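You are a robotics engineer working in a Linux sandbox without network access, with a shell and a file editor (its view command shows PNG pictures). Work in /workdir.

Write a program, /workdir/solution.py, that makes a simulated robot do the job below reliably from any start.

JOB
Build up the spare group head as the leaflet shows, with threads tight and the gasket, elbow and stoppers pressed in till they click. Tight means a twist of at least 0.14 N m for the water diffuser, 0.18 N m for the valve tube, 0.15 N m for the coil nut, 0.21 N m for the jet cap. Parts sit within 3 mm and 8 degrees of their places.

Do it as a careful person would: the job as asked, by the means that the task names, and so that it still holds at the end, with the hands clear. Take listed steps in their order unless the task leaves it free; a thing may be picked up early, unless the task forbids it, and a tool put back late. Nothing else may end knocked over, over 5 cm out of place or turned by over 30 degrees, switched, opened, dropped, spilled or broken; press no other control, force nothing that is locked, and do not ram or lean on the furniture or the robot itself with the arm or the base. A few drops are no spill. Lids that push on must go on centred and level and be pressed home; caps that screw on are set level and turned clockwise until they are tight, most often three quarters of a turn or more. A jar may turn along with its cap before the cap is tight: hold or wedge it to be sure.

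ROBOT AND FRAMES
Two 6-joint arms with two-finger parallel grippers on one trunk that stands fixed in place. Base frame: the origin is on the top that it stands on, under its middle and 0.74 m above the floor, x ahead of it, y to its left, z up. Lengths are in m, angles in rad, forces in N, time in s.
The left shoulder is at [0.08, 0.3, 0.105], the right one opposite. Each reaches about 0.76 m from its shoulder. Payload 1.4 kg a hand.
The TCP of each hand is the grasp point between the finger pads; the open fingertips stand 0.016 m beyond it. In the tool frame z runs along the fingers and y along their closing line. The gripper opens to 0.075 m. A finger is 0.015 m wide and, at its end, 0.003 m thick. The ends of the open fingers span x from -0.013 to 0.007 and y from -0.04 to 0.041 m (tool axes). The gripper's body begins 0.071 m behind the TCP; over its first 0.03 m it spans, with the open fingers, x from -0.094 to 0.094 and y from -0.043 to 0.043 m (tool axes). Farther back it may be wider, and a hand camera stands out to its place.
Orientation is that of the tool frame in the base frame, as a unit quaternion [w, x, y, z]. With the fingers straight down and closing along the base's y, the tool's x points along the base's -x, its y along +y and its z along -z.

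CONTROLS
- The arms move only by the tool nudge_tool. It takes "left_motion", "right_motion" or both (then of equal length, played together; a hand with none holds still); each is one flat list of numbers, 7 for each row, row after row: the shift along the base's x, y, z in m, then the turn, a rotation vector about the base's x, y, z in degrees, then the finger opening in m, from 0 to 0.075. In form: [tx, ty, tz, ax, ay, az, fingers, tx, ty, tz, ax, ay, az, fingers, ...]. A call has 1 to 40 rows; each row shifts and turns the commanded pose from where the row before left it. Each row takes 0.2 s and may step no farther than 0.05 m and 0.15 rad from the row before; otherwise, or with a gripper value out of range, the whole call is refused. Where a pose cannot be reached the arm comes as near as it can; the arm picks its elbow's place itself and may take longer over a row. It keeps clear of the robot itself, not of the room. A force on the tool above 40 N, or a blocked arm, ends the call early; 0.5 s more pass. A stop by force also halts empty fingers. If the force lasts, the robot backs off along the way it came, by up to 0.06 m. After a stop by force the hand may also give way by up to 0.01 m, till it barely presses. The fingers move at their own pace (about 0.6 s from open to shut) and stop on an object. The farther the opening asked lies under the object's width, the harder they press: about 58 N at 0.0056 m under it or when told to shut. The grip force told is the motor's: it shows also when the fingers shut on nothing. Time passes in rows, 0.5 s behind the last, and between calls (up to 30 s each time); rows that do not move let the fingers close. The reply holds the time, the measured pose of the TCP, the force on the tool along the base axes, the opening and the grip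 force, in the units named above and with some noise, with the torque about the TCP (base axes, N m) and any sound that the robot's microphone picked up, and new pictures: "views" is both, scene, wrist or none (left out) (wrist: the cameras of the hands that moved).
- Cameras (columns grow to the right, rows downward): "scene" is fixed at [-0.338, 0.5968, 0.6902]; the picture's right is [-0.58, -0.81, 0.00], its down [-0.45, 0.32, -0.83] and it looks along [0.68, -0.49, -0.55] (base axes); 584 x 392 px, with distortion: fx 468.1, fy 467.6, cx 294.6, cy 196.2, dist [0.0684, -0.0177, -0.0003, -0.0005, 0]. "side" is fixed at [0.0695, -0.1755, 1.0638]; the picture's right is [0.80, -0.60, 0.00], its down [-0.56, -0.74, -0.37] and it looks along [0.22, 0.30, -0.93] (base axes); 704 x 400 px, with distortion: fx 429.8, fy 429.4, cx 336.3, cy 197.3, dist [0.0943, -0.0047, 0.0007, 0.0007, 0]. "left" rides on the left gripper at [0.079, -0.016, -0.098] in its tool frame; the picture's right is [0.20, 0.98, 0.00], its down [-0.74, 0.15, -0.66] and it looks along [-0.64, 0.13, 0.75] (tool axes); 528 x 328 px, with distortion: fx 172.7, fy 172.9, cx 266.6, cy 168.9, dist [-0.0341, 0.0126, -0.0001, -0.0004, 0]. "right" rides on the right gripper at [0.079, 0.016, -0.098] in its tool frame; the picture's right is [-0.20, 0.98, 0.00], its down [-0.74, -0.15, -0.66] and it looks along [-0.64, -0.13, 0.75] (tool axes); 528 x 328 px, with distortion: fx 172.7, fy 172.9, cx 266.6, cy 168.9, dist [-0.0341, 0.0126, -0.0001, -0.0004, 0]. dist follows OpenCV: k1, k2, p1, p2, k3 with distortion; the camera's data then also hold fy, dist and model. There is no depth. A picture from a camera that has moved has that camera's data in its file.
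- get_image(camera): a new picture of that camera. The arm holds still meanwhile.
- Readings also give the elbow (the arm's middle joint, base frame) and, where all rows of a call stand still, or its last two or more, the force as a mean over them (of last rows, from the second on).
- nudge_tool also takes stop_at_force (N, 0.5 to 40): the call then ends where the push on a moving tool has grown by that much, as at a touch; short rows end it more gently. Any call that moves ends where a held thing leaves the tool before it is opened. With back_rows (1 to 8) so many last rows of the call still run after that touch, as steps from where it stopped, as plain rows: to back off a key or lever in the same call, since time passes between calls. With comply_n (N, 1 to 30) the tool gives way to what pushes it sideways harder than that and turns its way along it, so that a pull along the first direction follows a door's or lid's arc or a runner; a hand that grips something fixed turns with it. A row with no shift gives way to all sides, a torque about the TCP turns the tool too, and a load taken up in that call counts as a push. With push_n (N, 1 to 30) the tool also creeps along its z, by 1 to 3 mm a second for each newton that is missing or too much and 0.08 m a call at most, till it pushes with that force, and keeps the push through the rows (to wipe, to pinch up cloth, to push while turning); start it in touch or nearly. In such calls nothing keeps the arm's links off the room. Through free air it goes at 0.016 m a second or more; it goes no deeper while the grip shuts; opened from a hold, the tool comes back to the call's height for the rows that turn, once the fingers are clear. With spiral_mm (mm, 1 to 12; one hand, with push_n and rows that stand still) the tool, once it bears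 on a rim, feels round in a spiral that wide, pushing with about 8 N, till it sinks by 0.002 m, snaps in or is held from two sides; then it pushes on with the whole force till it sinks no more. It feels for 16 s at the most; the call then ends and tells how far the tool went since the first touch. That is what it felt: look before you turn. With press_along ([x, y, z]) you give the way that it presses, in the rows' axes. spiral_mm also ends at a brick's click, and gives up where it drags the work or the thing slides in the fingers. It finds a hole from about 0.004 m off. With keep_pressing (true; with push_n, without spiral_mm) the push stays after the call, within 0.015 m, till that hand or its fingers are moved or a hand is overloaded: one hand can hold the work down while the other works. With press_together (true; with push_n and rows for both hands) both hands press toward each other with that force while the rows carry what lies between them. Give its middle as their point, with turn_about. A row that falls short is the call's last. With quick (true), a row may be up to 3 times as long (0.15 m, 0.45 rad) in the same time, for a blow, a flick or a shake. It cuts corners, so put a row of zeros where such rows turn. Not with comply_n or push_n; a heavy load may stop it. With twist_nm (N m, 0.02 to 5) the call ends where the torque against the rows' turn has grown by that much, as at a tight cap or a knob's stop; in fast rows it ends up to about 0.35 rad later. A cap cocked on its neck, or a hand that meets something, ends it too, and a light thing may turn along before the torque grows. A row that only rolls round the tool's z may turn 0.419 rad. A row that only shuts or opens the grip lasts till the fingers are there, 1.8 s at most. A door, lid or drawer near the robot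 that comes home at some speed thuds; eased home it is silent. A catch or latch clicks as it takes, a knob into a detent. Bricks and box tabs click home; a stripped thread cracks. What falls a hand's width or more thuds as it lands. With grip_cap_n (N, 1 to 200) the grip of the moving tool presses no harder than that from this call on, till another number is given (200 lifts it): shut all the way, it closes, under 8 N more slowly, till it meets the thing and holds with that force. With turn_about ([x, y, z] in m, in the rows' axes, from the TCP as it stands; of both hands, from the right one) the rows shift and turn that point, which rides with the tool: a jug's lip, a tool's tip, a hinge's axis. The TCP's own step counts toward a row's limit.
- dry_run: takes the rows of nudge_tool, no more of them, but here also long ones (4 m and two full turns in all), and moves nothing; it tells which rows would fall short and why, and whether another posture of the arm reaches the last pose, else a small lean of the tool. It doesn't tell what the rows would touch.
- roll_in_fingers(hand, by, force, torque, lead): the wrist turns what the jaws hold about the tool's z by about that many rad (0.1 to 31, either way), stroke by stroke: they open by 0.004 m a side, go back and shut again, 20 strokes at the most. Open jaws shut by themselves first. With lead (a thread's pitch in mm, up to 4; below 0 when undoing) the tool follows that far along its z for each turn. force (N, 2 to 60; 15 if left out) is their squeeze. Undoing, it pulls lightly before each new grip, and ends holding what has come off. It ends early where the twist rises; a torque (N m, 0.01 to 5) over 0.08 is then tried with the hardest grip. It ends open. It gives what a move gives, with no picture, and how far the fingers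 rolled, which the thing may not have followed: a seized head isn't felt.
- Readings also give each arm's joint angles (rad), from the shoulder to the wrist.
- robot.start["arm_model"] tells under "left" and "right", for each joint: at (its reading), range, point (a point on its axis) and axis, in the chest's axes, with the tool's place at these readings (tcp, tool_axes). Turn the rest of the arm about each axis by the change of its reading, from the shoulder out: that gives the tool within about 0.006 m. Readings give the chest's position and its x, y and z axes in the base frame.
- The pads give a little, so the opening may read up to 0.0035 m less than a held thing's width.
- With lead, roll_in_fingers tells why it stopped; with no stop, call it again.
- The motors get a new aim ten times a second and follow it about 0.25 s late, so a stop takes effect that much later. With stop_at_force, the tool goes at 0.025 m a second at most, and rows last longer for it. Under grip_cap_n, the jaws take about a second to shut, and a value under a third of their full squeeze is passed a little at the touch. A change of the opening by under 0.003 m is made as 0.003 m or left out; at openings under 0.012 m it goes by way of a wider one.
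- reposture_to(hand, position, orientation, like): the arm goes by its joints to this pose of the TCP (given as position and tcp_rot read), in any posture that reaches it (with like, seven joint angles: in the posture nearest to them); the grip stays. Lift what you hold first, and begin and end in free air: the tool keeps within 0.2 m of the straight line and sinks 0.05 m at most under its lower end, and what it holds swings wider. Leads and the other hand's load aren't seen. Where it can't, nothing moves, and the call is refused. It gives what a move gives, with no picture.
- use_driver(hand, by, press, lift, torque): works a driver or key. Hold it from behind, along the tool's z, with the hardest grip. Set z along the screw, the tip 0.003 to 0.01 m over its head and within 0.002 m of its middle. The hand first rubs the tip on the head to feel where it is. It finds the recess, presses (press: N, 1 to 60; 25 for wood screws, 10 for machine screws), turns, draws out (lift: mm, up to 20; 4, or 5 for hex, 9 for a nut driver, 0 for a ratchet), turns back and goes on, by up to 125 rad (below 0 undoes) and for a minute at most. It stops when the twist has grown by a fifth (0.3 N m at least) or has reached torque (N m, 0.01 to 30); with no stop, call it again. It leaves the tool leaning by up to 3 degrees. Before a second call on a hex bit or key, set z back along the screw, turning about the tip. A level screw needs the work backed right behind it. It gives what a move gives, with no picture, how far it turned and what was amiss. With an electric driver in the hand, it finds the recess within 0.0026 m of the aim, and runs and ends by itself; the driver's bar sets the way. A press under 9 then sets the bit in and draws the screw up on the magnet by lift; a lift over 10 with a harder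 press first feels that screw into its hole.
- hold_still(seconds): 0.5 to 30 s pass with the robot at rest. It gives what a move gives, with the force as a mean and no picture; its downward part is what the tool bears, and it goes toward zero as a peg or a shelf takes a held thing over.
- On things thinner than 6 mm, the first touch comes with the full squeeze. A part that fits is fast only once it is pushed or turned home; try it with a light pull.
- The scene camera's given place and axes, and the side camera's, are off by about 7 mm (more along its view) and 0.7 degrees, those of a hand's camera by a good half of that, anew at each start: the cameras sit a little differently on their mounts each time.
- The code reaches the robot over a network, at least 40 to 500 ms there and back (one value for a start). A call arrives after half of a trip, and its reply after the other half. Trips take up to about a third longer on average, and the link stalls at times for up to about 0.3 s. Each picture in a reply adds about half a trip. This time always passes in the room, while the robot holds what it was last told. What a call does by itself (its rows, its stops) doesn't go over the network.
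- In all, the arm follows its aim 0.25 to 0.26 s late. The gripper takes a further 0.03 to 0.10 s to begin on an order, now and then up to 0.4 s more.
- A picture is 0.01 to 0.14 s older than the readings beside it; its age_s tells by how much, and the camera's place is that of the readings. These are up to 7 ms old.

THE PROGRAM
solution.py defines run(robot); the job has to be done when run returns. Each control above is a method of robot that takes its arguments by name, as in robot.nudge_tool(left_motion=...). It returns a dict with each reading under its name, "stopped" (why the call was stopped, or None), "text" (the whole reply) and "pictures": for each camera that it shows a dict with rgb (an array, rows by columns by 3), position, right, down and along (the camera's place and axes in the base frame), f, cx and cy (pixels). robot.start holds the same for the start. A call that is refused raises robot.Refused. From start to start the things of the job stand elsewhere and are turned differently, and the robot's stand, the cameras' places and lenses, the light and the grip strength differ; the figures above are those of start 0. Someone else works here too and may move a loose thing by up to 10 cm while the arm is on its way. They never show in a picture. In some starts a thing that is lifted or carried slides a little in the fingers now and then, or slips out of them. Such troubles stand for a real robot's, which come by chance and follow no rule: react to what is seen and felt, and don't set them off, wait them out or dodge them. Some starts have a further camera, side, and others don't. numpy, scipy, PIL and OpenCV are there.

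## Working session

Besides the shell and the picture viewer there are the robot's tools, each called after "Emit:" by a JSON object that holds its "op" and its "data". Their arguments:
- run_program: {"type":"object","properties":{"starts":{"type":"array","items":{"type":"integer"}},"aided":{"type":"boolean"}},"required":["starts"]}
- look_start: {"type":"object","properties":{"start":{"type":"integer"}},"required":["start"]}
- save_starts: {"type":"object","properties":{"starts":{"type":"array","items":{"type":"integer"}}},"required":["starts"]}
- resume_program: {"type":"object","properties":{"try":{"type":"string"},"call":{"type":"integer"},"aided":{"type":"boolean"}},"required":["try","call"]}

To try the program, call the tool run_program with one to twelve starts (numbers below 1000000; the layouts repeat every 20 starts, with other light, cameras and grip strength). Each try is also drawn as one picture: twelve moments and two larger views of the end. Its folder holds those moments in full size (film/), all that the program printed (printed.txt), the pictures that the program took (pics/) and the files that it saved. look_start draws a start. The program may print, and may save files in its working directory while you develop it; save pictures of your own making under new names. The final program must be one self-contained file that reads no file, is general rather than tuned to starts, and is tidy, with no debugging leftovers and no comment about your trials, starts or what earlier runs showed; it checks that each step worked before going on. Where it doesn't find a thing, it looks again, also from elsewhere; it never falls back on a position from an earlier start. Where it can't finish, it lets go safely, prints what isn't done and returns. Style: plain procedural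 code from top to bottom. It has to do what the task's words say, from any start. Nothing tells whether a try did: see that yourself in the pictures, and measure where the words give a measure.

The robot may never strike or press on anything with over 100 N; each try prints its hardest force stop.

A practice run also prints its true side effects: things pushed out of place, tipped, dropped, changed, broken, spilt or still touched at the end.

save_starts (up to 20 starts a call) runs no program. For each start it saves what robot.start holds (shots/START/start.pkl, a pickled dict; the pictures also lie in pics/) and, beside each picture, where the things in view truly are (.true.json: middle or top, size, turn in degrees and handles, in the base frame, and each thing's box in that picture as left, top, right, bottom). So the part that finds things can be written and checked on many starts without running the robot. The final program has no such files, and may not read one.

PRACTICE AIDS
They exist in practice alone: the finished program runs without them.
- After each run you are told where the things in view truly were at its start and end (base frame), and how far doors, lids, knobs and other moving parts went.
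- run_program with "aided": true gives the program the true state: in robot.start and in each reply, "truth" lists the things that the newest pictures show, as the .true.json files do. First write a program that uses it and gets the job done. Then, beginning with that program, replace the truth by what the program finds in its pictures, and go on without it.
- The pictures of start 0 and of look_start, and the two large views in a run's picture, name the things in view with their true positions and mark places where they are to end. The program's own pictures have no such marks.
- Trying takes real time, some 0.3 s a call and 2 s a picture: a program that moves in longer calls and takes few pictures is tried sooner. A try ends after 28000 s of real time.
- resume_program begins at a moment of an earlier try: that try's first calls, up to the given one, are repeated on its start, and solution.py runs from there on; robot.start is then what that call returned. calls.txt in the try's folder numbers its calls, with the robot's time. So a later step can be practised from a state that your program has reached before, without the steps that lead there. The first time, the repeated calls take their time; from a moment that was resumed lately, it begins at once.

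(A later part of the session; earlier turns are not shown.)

```bash
cd /workdir; wc dev/src/*.py; cat dev/src/a_geometry.py dev/src/b_things.py
```

```text
  171   772  6198 dev/src/a_geometry.py
   83   811  5588 dev/src/b_things.py
  223  1253  9993 dev/src/c_arms.py
  286  1856 14201 dev/src/d_pictures.py
  154  1025  7836 dev/src/e_room.py
  173  1151  8778 dev/src/f_survey.py
  245  1463 11510 dev/src/f_tracing.py
  419  2616 21145 dev/src/g_handling.py
   98   479  4277 dev/src/h_job.py
 1852 11426 89526 total
"""Builds up the spare group head with two arms.

Lengths are in mm and angles in degrees, except in twists (mm, rad) and in the
calls to the robot. Poses are 4 x 4 matrices.
"""
import itertools
from types import SimpleNamespace

import cv2
import numpy as np
from numpy.linalg import inv, norm
from scipy.spatial.transform import Rotation

job = SimpleNamespace()


class Trouble(Exception):
    """A step did not work."""


# ---------------------------------------------------------------- geometry

def rotation(vector):
    return cv2.Rodrigues(np.array(vector, float))[0]


def frame(axes, place):
    pose = np.eye(4)
    pose[:3, :3], pose[:3, 3] = axes, place
    return pose


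def at(x=0, y=0, z=0, yaw=0):
    return frame(rotation([0, 0, np.radians(yaw)]), [x, y, z])


def twist(six):
    return frame(rotation(six[3:]), six[:3])


def untwist(pose):
    return np.r_[pose[:3, 3], Rotation.from_matrix(pose[:3, :3]).as_rotvec()]


def carry_twist(pose):
    """The matrix that takes a twist in the pose's frame to the outer frame."""
    axes = pose[:3, :3]
    return np.block([[axes, np.cross(pose[:3, 3], axes.T).T], [np.zeros((3, 3)), axes]])


def moved(pose, points):
    return np.asarray(points, float) @ pose[:3, :3].T + pose[:3, 3]


def wrap(angle, period=360):
    return (angle + period / 2) % period - period / 2


def bearing(vector):
    return np.degrees(np.arctan2(vector[1], vector[0]))


def yaw_of(pose):
    return bearing(pose[:2, 1]) - 90


def tilt_of(pose):
    return np.degrees(np.arccos(np.clip(pose[2, 2], -1, 1)))


def posture(place, heading, lean=0):
    """A tool pose: fingers down, camera looking along heading, tips leaning that way."""
    return at(*place, heading) @ twist([0, 0, 0, 0, np.radians(180 - lean), 0])


def spread(*sigmas):
    """The covariance of a twist, from standard deviations in mm and degrees."""
    return np.diag(np.r_[sigmas[:3], np.radians(sigmas[3:])] ** 2)


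def grid(*axes):
    return np.array(list(itertools.product(*axes)), float)


# ---------------------------------------------------------------- solids
# A shape is a list of upright solids. "edges" names those that are looked for
# in pictures: top, bottom, sides and the rim of the hole.

def disc(radius, low, high, edges="tbs", hole=0, x=0, y=0):
    return SimpleNamespace(middle=np.array([x, y], float), radius=radius, corners=None,
                           low=low, high=high, edges=edges, hole=hole)


def prism(corners, low, high, edges="tbs", hole=0):
    corners = np.array(corners, float)
    middle = corners.mean(0)
    return SimpleNamespace(middle=middle, radius=norm(corners - middle, axis=1).max(), corners=corners,
                           low=low, high=high, edges=edges, hole=hole)


def box(x0, x1, y0, y1, low, high, edges="tbs", hole=0):
    return prism([[x0, y0], [x1, y0], [x1, y1], [x0, y1]], low, high, edges, hole)


def hexagon(flats, low, high, edges="tbs"):
    angle = np.radians(30 + 60 * np.arange(6))
    return prism(flats / 3 ** 0.5 * np.c_[np.cos(angle), np.sin(angle)], low, high, edges)


def circle(middle, radius, z, step):
    """Points on a level circle, each with its direction along the circle."""
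    angle = np.linspace(0, 2 * np.pi, max(8, round(2 * np.pi * radius / step)), endpoint=False)
    cos, sin = np.cos(angle), np.sin(angle)
    return np.c_[middle[0] + radius * cos, middle[1] + radius * sin, z + 0 * cos, -sin, cos, 0 * cos]


def line(start, end, step):
    start, span = np.array(start, float), np.subtract(end, start)
    count = max(1, round(norm(span) / step))
    share = (np.arange(count)[:, None] + 0.5) / count
    return np.c_[start + share * span, np.tile(span / norm(span), (count, 1))]


def solid_edges(solid, eye, step):
    pieces, corners = [], solid.corners
    for letter, z in (("t", solid.high), ("b", solid.low)):
        if letter in solid.edges and corners is None:
            pieces.append(circle(solid.middle, solid.radius, z, step))
        elif letter in solid.edges:
            pieces += [line([*a, z], [*b, z], step) for a, b in zip(np.roll(corners, 1, 0), corners)]
    if "s" in solid.edges:
        if corners is None:
            away = eye[:2] - solid.middle
            angle = np.radians(bearing(away)) + np.array([1, -1]) * np.arccos(min(1, solid.radius / norm(away)))
            corners = solid.middle + solid.radius * np.c_[np.cos(angle), np.sin(angle)]
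        pieces += [line([*corner, solid.low], [*corner, solid.high], step) for corner in corners]
    if "h" in solid.edges:
        pieces.append(circle(solid.middle, solid.hole, solid.high, step))
    return pieces


def round_span(start, rays, radius):
    square, lead = (rays ** 2).sum(1) + 1e-12, rays @ start
    room = lead ** 2 - square * (start @ start - radius ** 2)
    root = np.sqrt(np.maximum(room, 0))
    return np.where(room > 0, (-lead - root) / square, np.inf), np.where(room > 0, (root - lead) / square, -np.inf)


def hidden(shape, eye, points, grow=-0.2):
    """Which of the points the shape hides from the eye."""
    rays = points - eye + 1e-9
    result = np.zeros(len(points), bool)
    for solid in shape:
        low, high = (solid.low - grow - eye[2]) / rays[:, 2], (solid.high + grow - eye[2]) / rays[:, 2]
        enter, leave = np.maximum(np.minimum(low, high), 0), np.maximum(low, high)
        if solid.corners is None:
            first, last = round_span(eye[:2] - solid.middle, rays[:, :2], solid.radius + grow)
        else:
            sides = solid.corners - np.roll(solid.corners, 1, 0)
            normals = np.c_[sides[:, 1], -sides[:, 0]] / norm(sides, axis=1)[:, None]
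            speed = rays[:, :2] @ normals.T + 1e-12
            meet = (((solid.corners - eye[:2]) * normals).sum(1) + grow) / speed
            first, last = np.where(speed < 0, meet, -np.inf).max(1), np.where(speed > 0, meet, np.inf).min(1)
        enter, leave = np.maximum(enter, first), np.minimum(leave, last)
        if solid.hole:
            first, last = round_span(eye[:2] - solid.middle, rays[:, :2], solid.hole - grow)
            enter = np.where((first <= enter) & (enter < last), last, enter)
        result |= (enter < leave) & (enter < 1)
    return result


# ---------------------------------------------------------------- the things

FINGER_EDGES = [([6.81, 3.54, 8.71], [7.24, 7.61, -15.58]), ([7.24, 7.61, -15.58], [7.25, 22.5, -51.9]),
                ([-6.63, -0.51, 7.3], [-46.63, 2.01, -36.04])]
FINGER_HULLS = [[[7, 0, 10], [7, 3.3, 10], [0, 0, 15], [-7, -0.5, 7.4], [-7, 3, 7.4], [7, 7.6, -16], [7, 0, -16]],
                [[7, 0, -16], [7, 7.6, -16], [-7, -0.5, 7.4], [-7, 3, 7.4], [7, 27, -62], [7, 28, -75], [7, 0, -75],
                 [-47, 1, -36], [-89, 2, -67], [-59, 24, -67]]]
GRIPPER_HULL = grid([-93, 9], [-62, 62], [-65, -145])
TIP = 15


def rounded_box(half_x, half_y, corner):
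    angles = np.radians([0, 45, 90])
    quarter = np.c_[half_x - corner + corner * np.cos(angles), half_y - corner + corner * np.sin(angles)]
    return np.vstack([quarter, quarter[::-1] * [-1, 1], -quarter, quarter[::-1] * [1, -1]])


BOWL, VALVE, JET, BLOCK = -72.3, 7.7, 64.2, 109.8
FLOOR = 6
ROBOT = [disc(55, 0, 500, "", 0, 10), disc(48, 0, 160, "", 0, 60, 300), disc(48, 0, 160, "", 0, 60, -300)]
PARKED = [disc(95, 0, 400, "")]
TRAY, TAPER = [prism(rounded_box(95.5, 116.1, 10), 0, 15, "")], 4.5
HEAD = [box(-125, 125, -58, 58, 0, 8.7), disc(45.7, 41, 47.5, "tsh", 37, BOWL), disc(44, 9, 41, "", 0, BOWL),
        box(-30, 96.6, -20, 20, 9, 40, ""), box(96.6, 122.8, -48.5, 48.5, 9, 43.9, "t"),
        disc(5.5, 43.8, 43.9, "t", 0, BLOCK, 32.5), disc(5.5, 43.8, 43.9, "t", 0, BLOCK, -32.5),
        disc(25.1, 41, 44.4, "t", 0, BOWL), disc(3.5, 44.4, 54.3, "ts", 0, BOWL),
        disc(13.8, 40, 48.3, "tbs", 0, VALVE), disc(8.3, 48.3, 56, "tsh", 6.5, VALVE),
        disc(14.8, 40, 48.3, "tbs", 0, JET), disc(10.1, 48.3, 54, "tsh", 9.1, JET)]
SHAPES = {
    "water diffuser": [disc(14.6, 0, 12, "tbsh", 4.4)],
    "shower cup": [disc(27.8, 1.5, 20, "ts"), disc(30, 0, 1.5, "b")],
    "blue gasket": [disc(36.5, 0, 8, "tbh", 29)],
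    "flow jet": [hexagon(10.3, 8, 22), disc(3.9, 0, 8, "bs")],
    "jet strainer": [disc(7.8, 0, 22)],
    "copper ring": [disc(14.9, 0, 2, "tbh", 11.7)],
    "jet cap": [hexagon(29.2, 0, 22, "bs"), disc(12.8, 22, 26.2, "t")],
    "valve seal": [disc(14.1, 0, 3, "tbh", 9.9)],
    "valve plunger": [disc(5.4, 0, 28)],
    "valve tube": [hexagon(25.4, 0, 10), disc(7.9, 10, 44.3, "ts"), disc(4.9, 44.3, 56, ""), disc(4.1, 56, 69, "ts")],
    "solenoid coil": [box(-17, 17, -17.8, 17.8, 0, 36, "tbsh", 8.3), box(-3, 3, -28.2, -18, 9, 10, "t"),
                      box(4.8, 11.4, -28.2, -18, 19.5, 20.5, "t"), box(-11.4, -4.8, -28.2, -18, 19.5, 20.5, "t")],
    "coil washer": [disc(11.9, 0, 2, "tbh", 5.6)],
    "coil nut": [disc(12.1, 0, 10, "tbsh", 5.3)],
    "drain elbow": [disc(7, 18, 21, "t"), disc(8.2, 9.5, 18, "bs"), disc(8.4, 0, 9, "bs"),
                    box(-2.8, 2.8, 7, 22, 14.5, 17.5, "t")],
    "red stopper": [disc(8.4, 7, 20), disc(4.7, 0, 7, "bs")]}
PLAIN, BRASS = (-0.11, 0.07), (-0.23, -0.42)
TINTS = {"water diffuser": BRASS, "flow jet": BRASS, "valve tube": BRASS, "coil nut": BRASS,
         "blue gasket": (0.2, 0.37), "copper ring": (-0.35, -0.08), "red stopper": (-0.74, 0.03), "jet cap": (-0.17, 0)}
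PEG_TOP = 18


def step(name, x, y, z, entry, slack, width, hold, depth, turn=0, squeeze=40, keyed=False, torque=0, turns=3,
         press=None, aside=0, drop=0):
    """A step of the leaflet. The part ends with its foot at x, y, z on the head. It first meets the head at the
    height entry, and may be let go slack above the height to which the fingers bring it, which is drop above the end.
    The fingers take it where it is width wide, hold above its foot, aside from its axis and depth behind their tips,
    at any heading or at multiples of turn. A click fit is pressed with the fingertips press apart."""
    return SimpleNamespace(name=name, seat=at(x, y, z), entry=entry, slack=slack, width=width, hold=hold, depth=depth,
                           turn=turn, squeeze=squeeze, keyed=keyed, torque=torque, thread=360 * turns, press=press,
                           aside=aside, drop=drop)


LEAFLET = [
    step("water diffuser", BOWL, 0, 44.4, 54.5, 3, 29.2, 7, 4.5, torque=0.14, drop=3.75),
    step("shower cup", BOWL, 0, 40, 56.5, 3, 56, 13, 6, squeeze=9),
    step("blue gasket", BOWL, 0, 41, 60, 2.5, 7.5, 6.5, 1.5, squeeze=9, press=62, aside=32.8, drop=15.5),
    step("flow jet", JET, 0, 40, 54, 4, 10.3, 18.5, 3.5, turn=60),
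    step("jet strainer", JET, 0, 48, 62, 4, 15.6, 17, 5, squeeze=25),
    step("copper ring", JET, 0, 48.3, 70, 4, 29.8, 1, 3.5, squeeze=25),
    step("jet cap", JET, 0, 50.3, 70, 3, 29, 13, 8, turn=60, torque=0.21, drop=3.75),
    step("valve seal", VALVE, 0, 48.3, 56, 3.7, 28.2, 1.5, 3.5),
    step("valve plunger", VALVE, 0, 48, 56, 4, 10.8, 23, 6),
    step("valve tube", VALVE, 0, 51, 76, 3, 25, 6, 4, turn=60, torque=0.18, drop=3.75),
    step("solenoid coil", VALVE, 0, 61, 120, 5, 35, 29, 8, turn=90, keyed=True),
    step("coil washer", VALVE, 0, 97, 120, 4, 23.8, 1, 3.5, drop=3),
    step("coil nut", VALVE, 0, 98.3, 120, 3, 24.2, 7.5, 4, torque=0.15, turns=6, drop=9),
    step("drain elbow", VALVE, 0, 110, 120, 5, 16.4, 14.5, 7, turn=180, squeeze=60, keyed=True, press=0),
    step("red stopper", BLOCK, 32.5, 37, 44, 4, 16.8, 16.5, 5, squeeze=60, press=0),
    step("red stopper", BLOCK, -32.5, 37, 44, 4, 16.8, 16.5, 5, squeeze=60, press=0)]
BY_SIZE = [["blue gasket", "shower cup", "solenoid coil"],
           ["valve seal", "water diffuser", "coil washer", "coil nut", "copper ring", "red stopper", "valve tube"],
           ["jet cap", "jet strainer", "drain elbow"], ["valve plunger", "flow jet"]]
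```

```bash
cd /workdir; cat dev/src/c_arms.py dev/src/d_pictures.py
```

```text
# ---------------------------------------------------------------- arms
# job.state holds what is learnt from the pictures, with its covariance in job.doubt. For each arm: the
# errors of the six joint readings, of the base's place and of the tool's length, and a twist of the
# camera on its mount. For the head and each tray: x, y and yaw.

JOINTS = [0, 1, 3, 4, 5, 6]
STRAIGHTEST = np.radians(26)
MOST_SAG, MOST_STEERING = np.array([15, 15, 15, 0.12, 0.12, 0.12]), np.array([3.5, 3.5, 0, 0.05, 0.05, 0.05])
LEFT_CAMERA = frame(Rotation.from_rotvec([-34.36, -27.96, 74.70], degrees=True).as_matrix(), [79.9, -16.1, -102.4])


def new_hand(name, index):
    model, side = job.reply["arm_model"][name], 1 - 2 * index
    chest = np.array(job.reply["chest position"])
    axes = np.array(model["axis"])[JOINTS]
    tool_axes = Rotation.from_matrix(np.array(model["tool_axes"]).T).as_matrix()
    hand = SimpleNamespace(
        name=name, side=side, zero=np.array(model["at"])[JOINTS], limits=np.array(model["range"])[JOINTS],
        pivots=1000 * (np.array(model["point"])[JOINTS] + chest), axes=axes / norm(axes, axis=1)[:, None],
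        home=frame(tool_axes, 1000 * (model["tcp"] + chest)),
        camera=np.diag([1, side, 1, 1]) @ LEFT_CAMERA @ np.diag([side, 1, 1, 1]),
        errors=slice(16 * index, 16 * index + 10), mount=slice(16 * index + 10, 16 * index + 16), held=None,
        tint=None, sag=np.zeros(6))
    hand.limits[2, 0] = STRAIGHTEST
    hand.base = hand.pivots[0, :2]
    centre = hand.pivots[5] + hand.axes[5] * ((hand.pivots[4] - hand.pivots[5]) @ hand.axes[5])
    hand.wrist = moved(inv(hand.home), centre)
    hand.links = norm(np.diff([*hand.pivots[1:4], centre], axis=0), axis=1)
    hand.shape_at_zero = arm_shape(hand, hand.home[None])[0][0]
    hand.aim, hand.width = read_pose(hand), opening(hand)
    return hand


def read_pose(hand):
    turn = Rotation.from_quat(np.roll(job.reply[hand.name + "_tcp_rot"], -1))
    return frame(turn.as_matrix(), 1000 * np.array(job.reply[hand.name + "_position"]))


def read_angles(hand):
    return np.array(job.reply[hand.name + "_joint angles"])[JOINTS]


def opening(hand):
    return 1000 * job.reply[hand.name + "_width"]


def force(hand):
    return np.array(job.reply[hand.name + "_wrist_force"])


def chain(hand, angles):
    """The tool's pose at these joint angles, and each joint's twist."""
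    pose, pivots, axes = np.eye(4), [], []
    for pivot, axis, angle in zip(hand.pivots, hand.axes, angles - hand.zero):
        pivots.append(moved(pose, pivot))
        axes.append(pose[:3, :3] @ axis)
        turn = rotation(axis * angle)
        pose = pose @ frame(turn, pivot - turn @ pivot)
    return pose @ hand.home, np.c_[np.cross(pivots, axes), axes].T


def arm_shape(hand, poses):
    """For tool poses: the six joints' angles in the arm's own terms, and the places of the wrist's two motors."""
    tool_x, tool_z = poses[:, :3, 0], poses[:, :3, 2]
    centre = poses[:, :3, :3] @ hand.wrist + poses[:, :3, 3]
    swing = np.arctan2(centre[:, 1] - hand.base[1], centre[:, 0] - hand.base[0])
    out, up = np.c_[np.cos(swing), np.sin(swing), 0 * swing], np.array([0, 0, 1])
    pitch = np.arctan2((tool_z * out).sum(1), -tool_z[:, 2])
    bend = np.arcsin(np.clip((tool_z * np.cross(up, out)).sum(1), -1, 1))
    ahead = out * np.cos(pitch)[:, None] + up * np.sin(pitch)[:, None]
    roll = np.arctan2((np.cross(ahead, -tool_x) * tool_z).sum(1), -(ahead * tool_x).sum(1))
    elbow_end = centre + hand.links[2] * (up * np.cos(pitch)[:, None] - out * np.sin(pitch)[:, None])
    reach = ((elbow_end - [*hand.base, 0]) * out).sum(1) - norm(hand.pivots[1, :2] - hand.base)
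    rise = elbow_end[:, 2] - hand.pivots[1, 2]
    upper, fore, chord = hand.links[0], hand.links[1], np.hypot(reach, rise)
    lift = np.arctan2(rise, reach) + np.arccos(np.clip((upper ** 2 + chord ** 2 - fore ** 2) / (2 * upper * chord), -1, 1))
    fold = np.arccos(np.clip((chord ** 2 - upper ** 2 - fore ** 2) / (2 * upper * fore), -1, 1))
    angles = np.c_[swing * hand.axes[0, 2], -lift, fold, lift - fold - pitch, bend * hand.axes[4, 0],
                   -roll * hand.axes[5, 2]]
    return angles, np.stack([elbow_end, centre + 40 * ahead], 1)


def solve_arm(hand, goals):
    """The joint readings at which the tool truly has these poses."""
    errors = job.state[hand.errors]
    angles = arm_shape(hand, at(*-errors[6:9]) @ np.reshape(goals, (-1, 4, 4)) @ at(z=-errors[9]))[0]
    return angles - hand.shape_at_zero + hand.zero - errors[:6]


def reach_margin(hand, goals):
    """How many degrees the tightest joint stays from its limit."""
    angles = solve_arm(hand, goals)
    return np.degrees(np.minimum(angles - hand.limits[:, 0], hand.limits[:, 1] - angles).min(1))


def true_pose(hand, pose, angles):
    errors = job.state[hand.errors]
    bent = chain(hand, angles + errors[:6])[0] @ inv(chain(hand, angles)[0])
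    return at(*errors[6:9]) @ bent @ pose @ at(z=errors[9])


def where(hand):
    return true_pose(hand, read_pose(hand), read_angles(hand))


def as_read(hand, goal):
    """What the readings will say when the tool truly has this pose."""
    errors, angles = job.state[hand.errors], solve_arm(hand, goal)[0]
    bent = chain(hand, angles + errors[:6])[0] @ inv(chain(hand, angles)[0])
    return inv(bent) @ at(*-errors[6:9]) @ goal @ at(z=-errors[9])


# ---------------------------------------------------------------- motion

def command(control, **arguments):
    reply = getattr(job.robot, control)(**arguments)
    job.reply = {**job.reply, **reply}
    job.clicks += "snap" in reply["text"] or "click" in reply["text"]
    return reply


def steps(hand, start, goal, pace, roll=8):
    """Poses along a straight line; the wrist rolls the way that its joint allows."""
    radials = [bearing(pose[:2, 3] - hand.base) for pose in (start, goal)]
    first, last = (radial + wrap(yaw_of(pose) - radial) for radial, pose in zip(radials, (start, goal)))
    level = at(yaw=-first) @ start
    tilt = untwist(inv(level) @ at(yaw=-last) @ goal) * [0, 0, 0, 1, 1, 1]
    shift = goal[:3, 3] - start[:3, 3]
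    if norm(shift) > 4 or norm(tilt) > 0.05 or tilt_of(start) < 174:
        roll = min(8, pace / 2)
    count = int(max(norm(shift) / pace, (abs(last - first) + np.degrees(norm(tilt))) / roll)) + 1
    return [frame((at(yaw=first + share * (last - first)) @ level @ twist(share * tilt))[:3, :3],
                  start[:3, 3] + share * shift) for share in np.arange(1, count + 1) / count]


def play(hand, poses, width=None, rest=0, **options):
    """Leads the commanded pose through these poses, given as they will be read."""
    hand.width = hand.width if width is None else float(np.clip(width, 0, 75))
    poses = list(poses) + [poses[-1] if poses else hand.aim] * rest
    views = options.pop("views", "none")
    for first in range(0, len(poses), 40):
        rows = []
        for pose in poses[first:first + 40]:
            turn = untwist(pose @ inv(hand.aim))[3:]
            rows += [*(pose[:3, 3] - hand.aim[:3, 3]) / 1000, *np.degrees(turn), hand.width / 1000]
            hand.aim = pose
        reply = command("nudge_tool", views=views if first + 40 >= len(poses) else "none",
                        **{hand.name + "_motion": [float(number) for number in rows]}, **options)
        if reply["stopped"] or "out of reach" in reply["text"] or "push_n" in options:
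            hand.aim = read_pose(hand)
            if "left the tool" in reply["text"] or not {"push_n", "stop_at_force", "twist_nm"} & set(options):
                raise Trouble(reply["stopped"] or "the %s arm fell short" % hand.name)
            break
    return reply


def offset(hand):
    """How far the tool stands off its command: a shift and a turn."""
    now = read_pose(hand)
    return np.r_[now[:3, 3] - hand.aim[:3, 3], untwist(now @ inv(hand.aim))[3:]]


def lag(hand):
    """How far the tool stands off its command because something holds it back."""
    return offset(hand) - hand.sag


def note_sag(hand):
    """Notes how far the soft joints let the tool hang off its command in free air."""
    hand.sag = np.clip(offset(hand), -MOST_SAG, MOST_SAG)


def order(hand, goal, sag):
    """The command that brings the tool to this true pose."""
    goal = as_read(hand, goal)
    return frame(rotation(-sag[3:]) @ goal[:3, :3], goal[:3, 3] - sag[:3])


def move(hand, *goals, pace=30, roll=8, **options):
    """Goes through these true poses in straight lines."""
    poses = [hand.aim]
    for goal in goals:
        poses += steps(hand, poses[-1], order(hand, goal, hand.sag), pace, roll)
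    return play(hand, poses[1:], **options)


def settle(hand, goal, within=0.5, tries=4):
    """Corrects the tool's pose in free air until it is this near to the goal."""
    for _ in range(tries):
        miss = untwist(inv(where(hand)) @ goal)
        if norm(miss[:3]) < within and np.degrees(norm(miss[3:])) < 2 * within:
            break
        note_sag(hand)
        move(hand, goal, pace=8)


def sink(hand, goal, by):
    """Lowers the command, and steers the tool back over the goal as far as that takes little force."""
    aim = order(hand, goal, hand.sag + np.clip(lag(hand), -MOST_STEERING, MOST_STEERING))
    aim[2, 3] = hand.aim[2, 3] - by
    play(hand, steps(hand, hand.aim, aim, 2.5))


def height_over(hand, goal):
    return where(hand)[2, 3] - goal[2, 3]


def lower(hand, goal, stage=4):
    """Goes down to the goal by stages, until the tool is there or is held up."""
    for _ in range(40):
        if height_over(hand, goal) < 0.7 or lag(hand)[2] > 6:
            break
        sink(hand, goal, np.clip(height_over(hand, goal), 2, stage))
        note("  low", job.robot.n, (where(hand)[:3, 3] - goal[:3, 3]).round(1), "lag %.1f" % lag(hand)[2], force(hand), true_local(job.current.name))  #dev


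def relax(hand):
    """Stops pushing on whatever the tool touches."""
    move(hand, where(hand), pace=6)


def raised(pose, by):
    return at(z=by) @ pose
# ---------------------------------------------------------------- pictures

def new_view(hand, reply):
    picture = reply["pictures"][hand.name]
    view = SimpleNamespace(
        hand=hand, pose=read_pose(hand), angles=read_angles(hand), width=opening(hand),
        focal=np.array([picture["f"], picture["fy"]]), centre=np.array([picture["cx"], picture["cy"]]),
        lens=np.array(picture["dist"]), image=(255 * (picture["rgb"] / 255) ** 0.7).astype("f4"), blockers=[])
    view.grain = grain_of(view.image)
    aim_view(view)
    return view


def place_view(view):
    view.mount = view.hand.camera @ twist(job.state[view.hand.mount])
    view.tool = true_pose(view.hand, view.pose, view.angles)
    view.camera = view.tool @ view.mount


def aim_view(view):
    """Places the picture's camera by the present calibration, and finds the gripper and the table in it."""
    place_view(view)
    mask = np.zeros(view.image.shape[:2], "u1")
    hulls = [np.add(hull, [0, view.width / 2, 0]) * [1, side, 1] for hull in FINGER_HULLS for side in (1, -1)]
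    for hull in hulls + [GRIPPER_HULL]:
        corners = pixels(view, moved(inv(view.mount), hull))
        cv2.fillConvexPoly(mask, cv2.convexHull(np.round(corners).astype("i4")), 1)
    mask[:2], mask[-2:], mask[:, :2], mask[:, -2:] = 1, 1, 1, 1
    view.free = cv2.dilate(mask, np.ones((3, 3), "u1")) == 0
    if view.hand.tint is not None:
        tint = chroma(cv2.GaussianBlur(view.image, (0, 0), 0.7)) - view.hand.tint
        view.table = (150 * np.clip(1.2 - norm(tint, axis=2) / 0.17, 0, 1)).astype("f4")


def look(hand, *goals, rest=2, **options):
    return new_view(hand, move(hand, *goals, rest=rest, views="wrist", **options))


def grain_of(image):
    """A map of the picture's edges: the direction doubled as a complex number, the size up to one."""
    smooth = cv2.GaussianBlur(image, (0, 0), 0.6)
    across, down = (cv2.Scharr(smooth, cv2.CV_32F, k, 1 - k, scale=1 / 32) for k in (1, 0))
    energy = (across ** 2 + down ** 2).sum(2)
    floor = 9 + 3 * np.median(energy)
    return ((across + 1j * down) ** 2).sum(2) / (cv2.dilate(energy, np.ones((3, 3))) + floor)


def pixels(view, points):
    """Where points, given in the camera's frame, show in the picture."""
    depth = np.maximum(points[..., 2], 1e-3)
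    x, y = points[..., 0] / depth, points[..., 1] / depth
    square = np.minimum(x * x + y * y, 6)
    k1, k2, p1, p2, k3 = view.lens
    gain = 1 + square * (k1 + square * (k2 + square * k3))
    bent = np.stack([x * gain + 2 * p1 * x * y + p2 * (square + 2 * x * x),
                     y * gain + p1 * (square + 2 * y * y) + 2 * p2 * x * y], -1)
    return np.clip(bent * view.focal + view.centre, -3000, 3000)


def project(view, points):
    return pixels(view, moved(inv(view.camera), points))


def sample(image, spots, how=cv2.INTER_LINEAR):
    flat = np.asarray(spots, "f4").reshape(-1, 2)
    rows = np.resize(flat, (len(flat) // 1024 + 1, 1024, 2))
    found = cv2.remap(image, rows, None, how, borderMode=cv2.BORDER_REPLICATE)
    return found.reshape(-1, *image.shape[2:])[:len(flat)].reshape(*spots.shape[:-1], *image.shape[2:])


def nearest(image, spots):
    index = np.clip(spots + 0.5, 0, np.array(image.shape[1::-1]) - 1).astype(int)
    return image[index[..., 1], index[..., 0]]


def outline(view, shape, pose, spacing=2):
    """The shape's edges that the camera can see, as points and directions in the shape's frame."""
    eye = (inv(pose) @ view.camera)[:3, 3]
    step = max(0.8, spacing * norm(eye) / view.focal[0])
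    edges = np.vstack([piece for solid in shape for piece in solid_edges(solid, eye, step)])
    edges = edges[~hidden(shape, eye, edges[:, :3])]
    return edges[visible(view, moved(pose, edges[:, :3]), shape)]


def visible(view, points, own=None):
    """Which of the points none of the picture's blockers hides, apart from their own shape."""
    flat = points.reshape(-1, 3)
    clear = np.ones(len(flat), bool)
    for shape, pose in view.blockers:
        if shape is not own:
            clear &= ~hidden(shape, (inv(pose) @ view.camera)[:3, 3], moved(inv(pose), flat), 1)
    return clear.reshape(points.shape[:-1])


def trace(view, edges, into_camera):
    """The edge points' pixels and their normals in the picture."""
    points = edges[:, :3] @ np.swapaxes(into_camera[..., :3, :3], -1, -2) + into_camera[..., None, :3, 3]
    spots = pixels(view, points)
    along = pixels(view, points + 0.2 * edges[:, 3:] @ np.swapaxes(into_camera[..., :3, :3], -1, -2)) - spots
    along /= norm(along, axis=-1, keepdims=True) + 1e-9
    return points, spots, along[..., ::-1] * [-1, 1]


def agreement(view, edges, into_camera, free):
    """For each pose, how well the picture's edges agree with these, summed, and how many are in view."""
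    _, spots, normals = trace(view, edges, into_camera)
    seen = nearest(free, spots)
    grain = sample(view.grain.view("f4").reshape(*free.shape, 2), spots)
    doubled = normals[..., 0] ** 2 - normals[..., 1] ** 2, 2 * normals[..., 0] * normals[..., 1]
    return (seen * (grain[..., 0] * doubled[0] + grain[..., 1] * doubled[1])).sum(-1), seen.sum(-1)


def silhouette(view, shape, pose):
    """Where the shape's first solid borders on the table, as the camera sees it: points on the table."""
    eye, solid = (inv(pose) @ view.camera)[:3, 3], shape[0]
    top = eye[:2] + (solid.corners - eye[:2]) * eye[2] / (eye[2] - solid.high)
    foot = solid.corners - np.sign(solid.corners) * (TAPER if shape is TRAY else 0)
    hull = cv2.convexHull(np.vstack([top, foot]).astype("f4"))[:, 0]
    step = 3 * norm(eye) / view.focal[0]
    edges = np.vstack([line([*a, 0], [*b, 0], step) for a, b in zip(np.roll(hull, 1, 0), hull) if norm(a - b) > 2])
    return edges[~hidden(shape[1:], eye, edges[:, :3], 2) & visible(view, moved(pose, edges[:, :3]))]


def edge_equations(view, image, edges, into_camera, reach, free):
    """Normal equations for a twist of the shape that lays its edges on the nearest ones in the image, and the
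    number of edge points that found one. In an image of one channel only edges that rise outward count."""
    points, spots, normals = trace(view, edges, into_camera)
    seen = nearest(free, spots)
    edges, points, spots, normals = edges[seen], points[seen], spots[seen], normals[seen]
    if len(edges) < 3:
        return np.zeros((6, 6)), np.zeros(6), 0, 0
    offsets = np.arange(-reach - 1, reach + 1.1, 0.5)
    across = spots[:, None] + normals[:, None] * offsets[:, None]
    profile = sum(sample(image, across + k * normals[:, None, ::-1] * [-1, 1], cv2.INTER_CUBIC)
                  for k in (-0.7, 0, 0.7)) / 3
    slope = profile[:, 2:] - profile[:, :-2]
    slope = norm(slope, axis=2) if image.ndim == 3 else np.maximum(slope, 0)
    before, here, after, offsets = slope[:, :-2], slope[:, 1:-1], slope[:, 2:], offsets[2:-2]
    merit = (here > before) * (here >= after) * np.minimum(here, 60) ** 0.5 * np.exp(-(offsets / reach) ** 2)
    best = np.arange(len(edges)), merit.argmax(1)
    bend = np.minimum(before[best] - 2 * here[best] + after[best], -1e-6)
    miss = offsets[best[1]] + np.clip(0.25 * (before[best] - after[best]) / bend, -0.5, 0.5)
    weight = (merit[best] > 0) * np.clip((here[best] - 3) / 20, 0, 1) / (1 + (4 * miss / reach) ** 2) / 0.7 ** 2
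    pull = np.stack([((pixels(view, points + 0.1 * axis) - spots) * normals).sum(1) / 0.1
                     for axis in into_camera[:3, :3].T], 1)
    slopes = np.c_[pull, np.cross(edges[:, :3], pull)]
    return slopes.T @ (slopes * weight[:, None]), slopes.T @ (weight * miss), weight.sum() * 0.7 ** 2, len(edges)


def by_edges(view, shape, pose, reach):
    return edge_equations(view, view.image, outline(view, shape, pose), inv(view.camera) @ pose, reach, view.free)


def by_colour(view, shape, pose, reach):
    return edge_equations(view, view.table, silhouette(view, shape, pose), inv(view.camera) @ pose, reach, view.free)


def fit(views, shape, guess, doubt, reaches=(3, 2, 2, 1.5, 1.5), start=None, method=by_edges):
    """Lays a shape on the pictures. Returns its pose, the covariance and how well the edges agree."""
    pose, belief = guess if start is None else start, inv(doubt)
    for reach in reaches:
        square, pull = belief.copy(), -belief @ untwist(inv(guess) @ pose)
        for view in views:
            more = method(view, shape, pose, reach)
            square, pull = square + more[0], pull + more[1]
        pose = pose @ twist(np.linalg.solve(square, pull))
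    if method is by_edges:
        total, count = np.ravel(scores(views, shape, pose, [pose]))
    else:
        total, count = more[2:]
    return SimpleNamespace(pose=pose, doubt=inv(square), total=total, count=count, match=total / (count + 10))


def scores(views, shape, typical, poses, spacing=2):
    """The agreement and the count of edge points for many poses that look much like the typical one."""
    total, count = np.zeros(len(poses)), np.zeros(len(poses))
    for view in views:
        edges = outline(view, shape, typical, spacing)
        for first in range(0, len(poses) * (len(edges) > 0), 500):
            more = agreement(view, edges, inv(view.camera) @ np.array(poses[first:first + 500]), view.free)
            total[first:first + 500] += more[0]
            count[first:first + 500] += more[1]
    return total, count


def seek(views, shape, guess, xs, ys, yaws=(0,), zs=(0,), spacing=2):
    """The best of a grid of poses around the guess."""
    poses = [guess @ at(*offset) for offset in grid(xs, ys, zs, yaws)]
    total, count = scores(views, shape, guess, poses, spacing)
    return poses[np.argmax(total / np.sqrt(count + 10))]


def span(half, step):
    return step * np.arange(-round(half / step), round(half / step) + 1)


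# ---------------------------------------------------------------- calibration

BODIES = {"head": slice(32, 35), "left tray": slice(35, 38), "right tray": slice(38, 41)}
JITTER = spread(0.6, 0.6, 0.6, 0.27, 0.27, 0.22)


def start_calibration():
    arm = np.r_[np.radians([1, 1, 1, 1.5, 1.5, 2]), 1.5, 1.5, 2.5, 3, 2.7, 2.7, 4.5, np.radians([0.3] * 3)]
    job.state, job.doubt = np.zeros(41), np.diag(np.r_[arm, arm, np.ones(9)] ** 2)
    drift = arm * np.r_[[0.03] * 10, np.zeros(6)]
    job.drift = np.diag(np.r_[drift, drift, [0.1, 0.1, 0.0005] * 3] ** 2)


def body_pose(body):
    x, y, yaw = job.state[BODIES[body]]
    return at(x, y, 0, np.degrees(yaw))


def put_body(body, pose, sigma, angle):
    """Sets a body's place afresh, with this doubt in mm and degrees."""
    rows = BODIES[body]
    job.state[rows] = *pose[:2, 3], np.radians(yaw_of(pose))
    job.doubt[rows], job.doubt[:, rows] = 0, 0
    job.doubt[rows, rows] = np.diag([sigma, sigma, np.radians(angle)]) ** 2


def learn(slopes, prior, change, posterior):
    """Takes a fitted twist, whose prior was that of the state plus noise, into the state."""
    gain = job.doubt @ slopes.T @ inv(prior)
    job.state = job.state + gain @ change
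    job.doubt = job.doubt - gain @ (prior - posterior) @ gain.T


def finger_edges(hand, width):
    pieces = []
    for side in (1, -1):
        for start, end in FINGER_EDGES[:2 if side == -hand.side and width < 70 else 3]:
            edges = line(np.add(start, [0, width / 2, 0]), np.add(end, [0, width / 2, 0]), 2.5)
            pieces.append(edges * [1, side, 1, 1, side, 1])
    return np.vstack(pieces)


def calibrate_mount(hand, views):
    """Finds where the camera sits on the gripper, from the outline of the fingers."""
    everywhere = np.ones_like(views[0].free)
    mounts = np.array([hand.camera @ at(*offset) for offset in grid(span(9, 1), span(9, 1), span(14, 2))])
    merit = sum(agreement(view, finger_edges(hand, view.width)[::3], inv(mounts), everywhere)[0] for view in views)
    mount, belief = mounts[merit.argmax()], inv(spread(2.7, 2.7, 4.5, 0.3, 0.3, 0.3))
    for reach in (3, 2, 2, 1.5, 1.5, 1.5):
        square, pull, across = belief.copy(), -belief @ untwist(inv(hand.camera) @ mount), -carry_twist(mount)
        for view in views:
            more = edge_equations(view, view.image, finger_edges(hand, view.width), inv(mount), reach, everywhere)
            square += across.T @ more[0] @ across * 2 / len(views)
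            pull += across.T @ more[1] * 2 / len(views)
        mount = mount @ twist(np.linalg.solve(square, pull))
    job.state[hand.mount] = untwist(inv(hand.camera) @ mount)
    job.doubt[hand.mount, hand.mount] = inv(square) + spread(0.2, 0.2, 0.3, 0.02, 0.02, 0.02)


def body_doubt(view, body):
    """How the body's pose, as it appears in the picture, depends on the state, and its covariance besides."""
    hand, into = view.hand, inv(body_pose(body))
    slopes = np.zeros((6, len(job.state)))
    joints = chain(hand, view.angles + job.state[hand.errors][:6])[1]
    slopes[:, hand.errors] = -carry_twist(into) @ np.c_[joints, np.eye(6, 3), np.r_[view.tool[:3, 2], 0, 0, 0]]
    slopes[:, hand.mount] = -carry_twist(into @ view.camera)
    slopes[:2, BODIES[body]], slopes[5, BODIES[body]] = into[:2, :3] * [1, 1, 0], [0, 0, 1]
    noise = carry_twist(into @ view.tool)
    return slopes, noise @ JITTER @ noise.T


def observe(view, body):
    """Fits a body in one picture and learns from it. Returns the shift from where things near it are believed to be
    to where this camera sees them, or None if the body is not there."""
    job.doubt = job.doubt + job.drift
    place_view(view)
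    slopes, noise = body_doubt(view, body)
    prior = slopes @ job.doubt @ slopes.T + 2 * noise
    found = fit([view], body_shape(body), body_pose(body), prior, (8, 5, 3, 2), method=by_colour)
    if body == "head":
        fits = [fit([view], built(), body_pose(body), prior, start=start) for start in (body_pose(body), found.pose)]
        found = max(fits, key=lambda one: one.total)
    change = untwist(inv(body_pose(body)) @ found.pose)
    OBSERVED(view, body, found, change, change @ inv(prior) @ change)  #dev
    if found.match < 0.2 or change @ inv(prior) @ change > 100:
        return None
    seen = inv(view.camera) @ found.pose
    learn(slopes, prior, change, found.doubt)
    place_view(view)
    return view.camera @ seen @ inv(body_pose(body))
```

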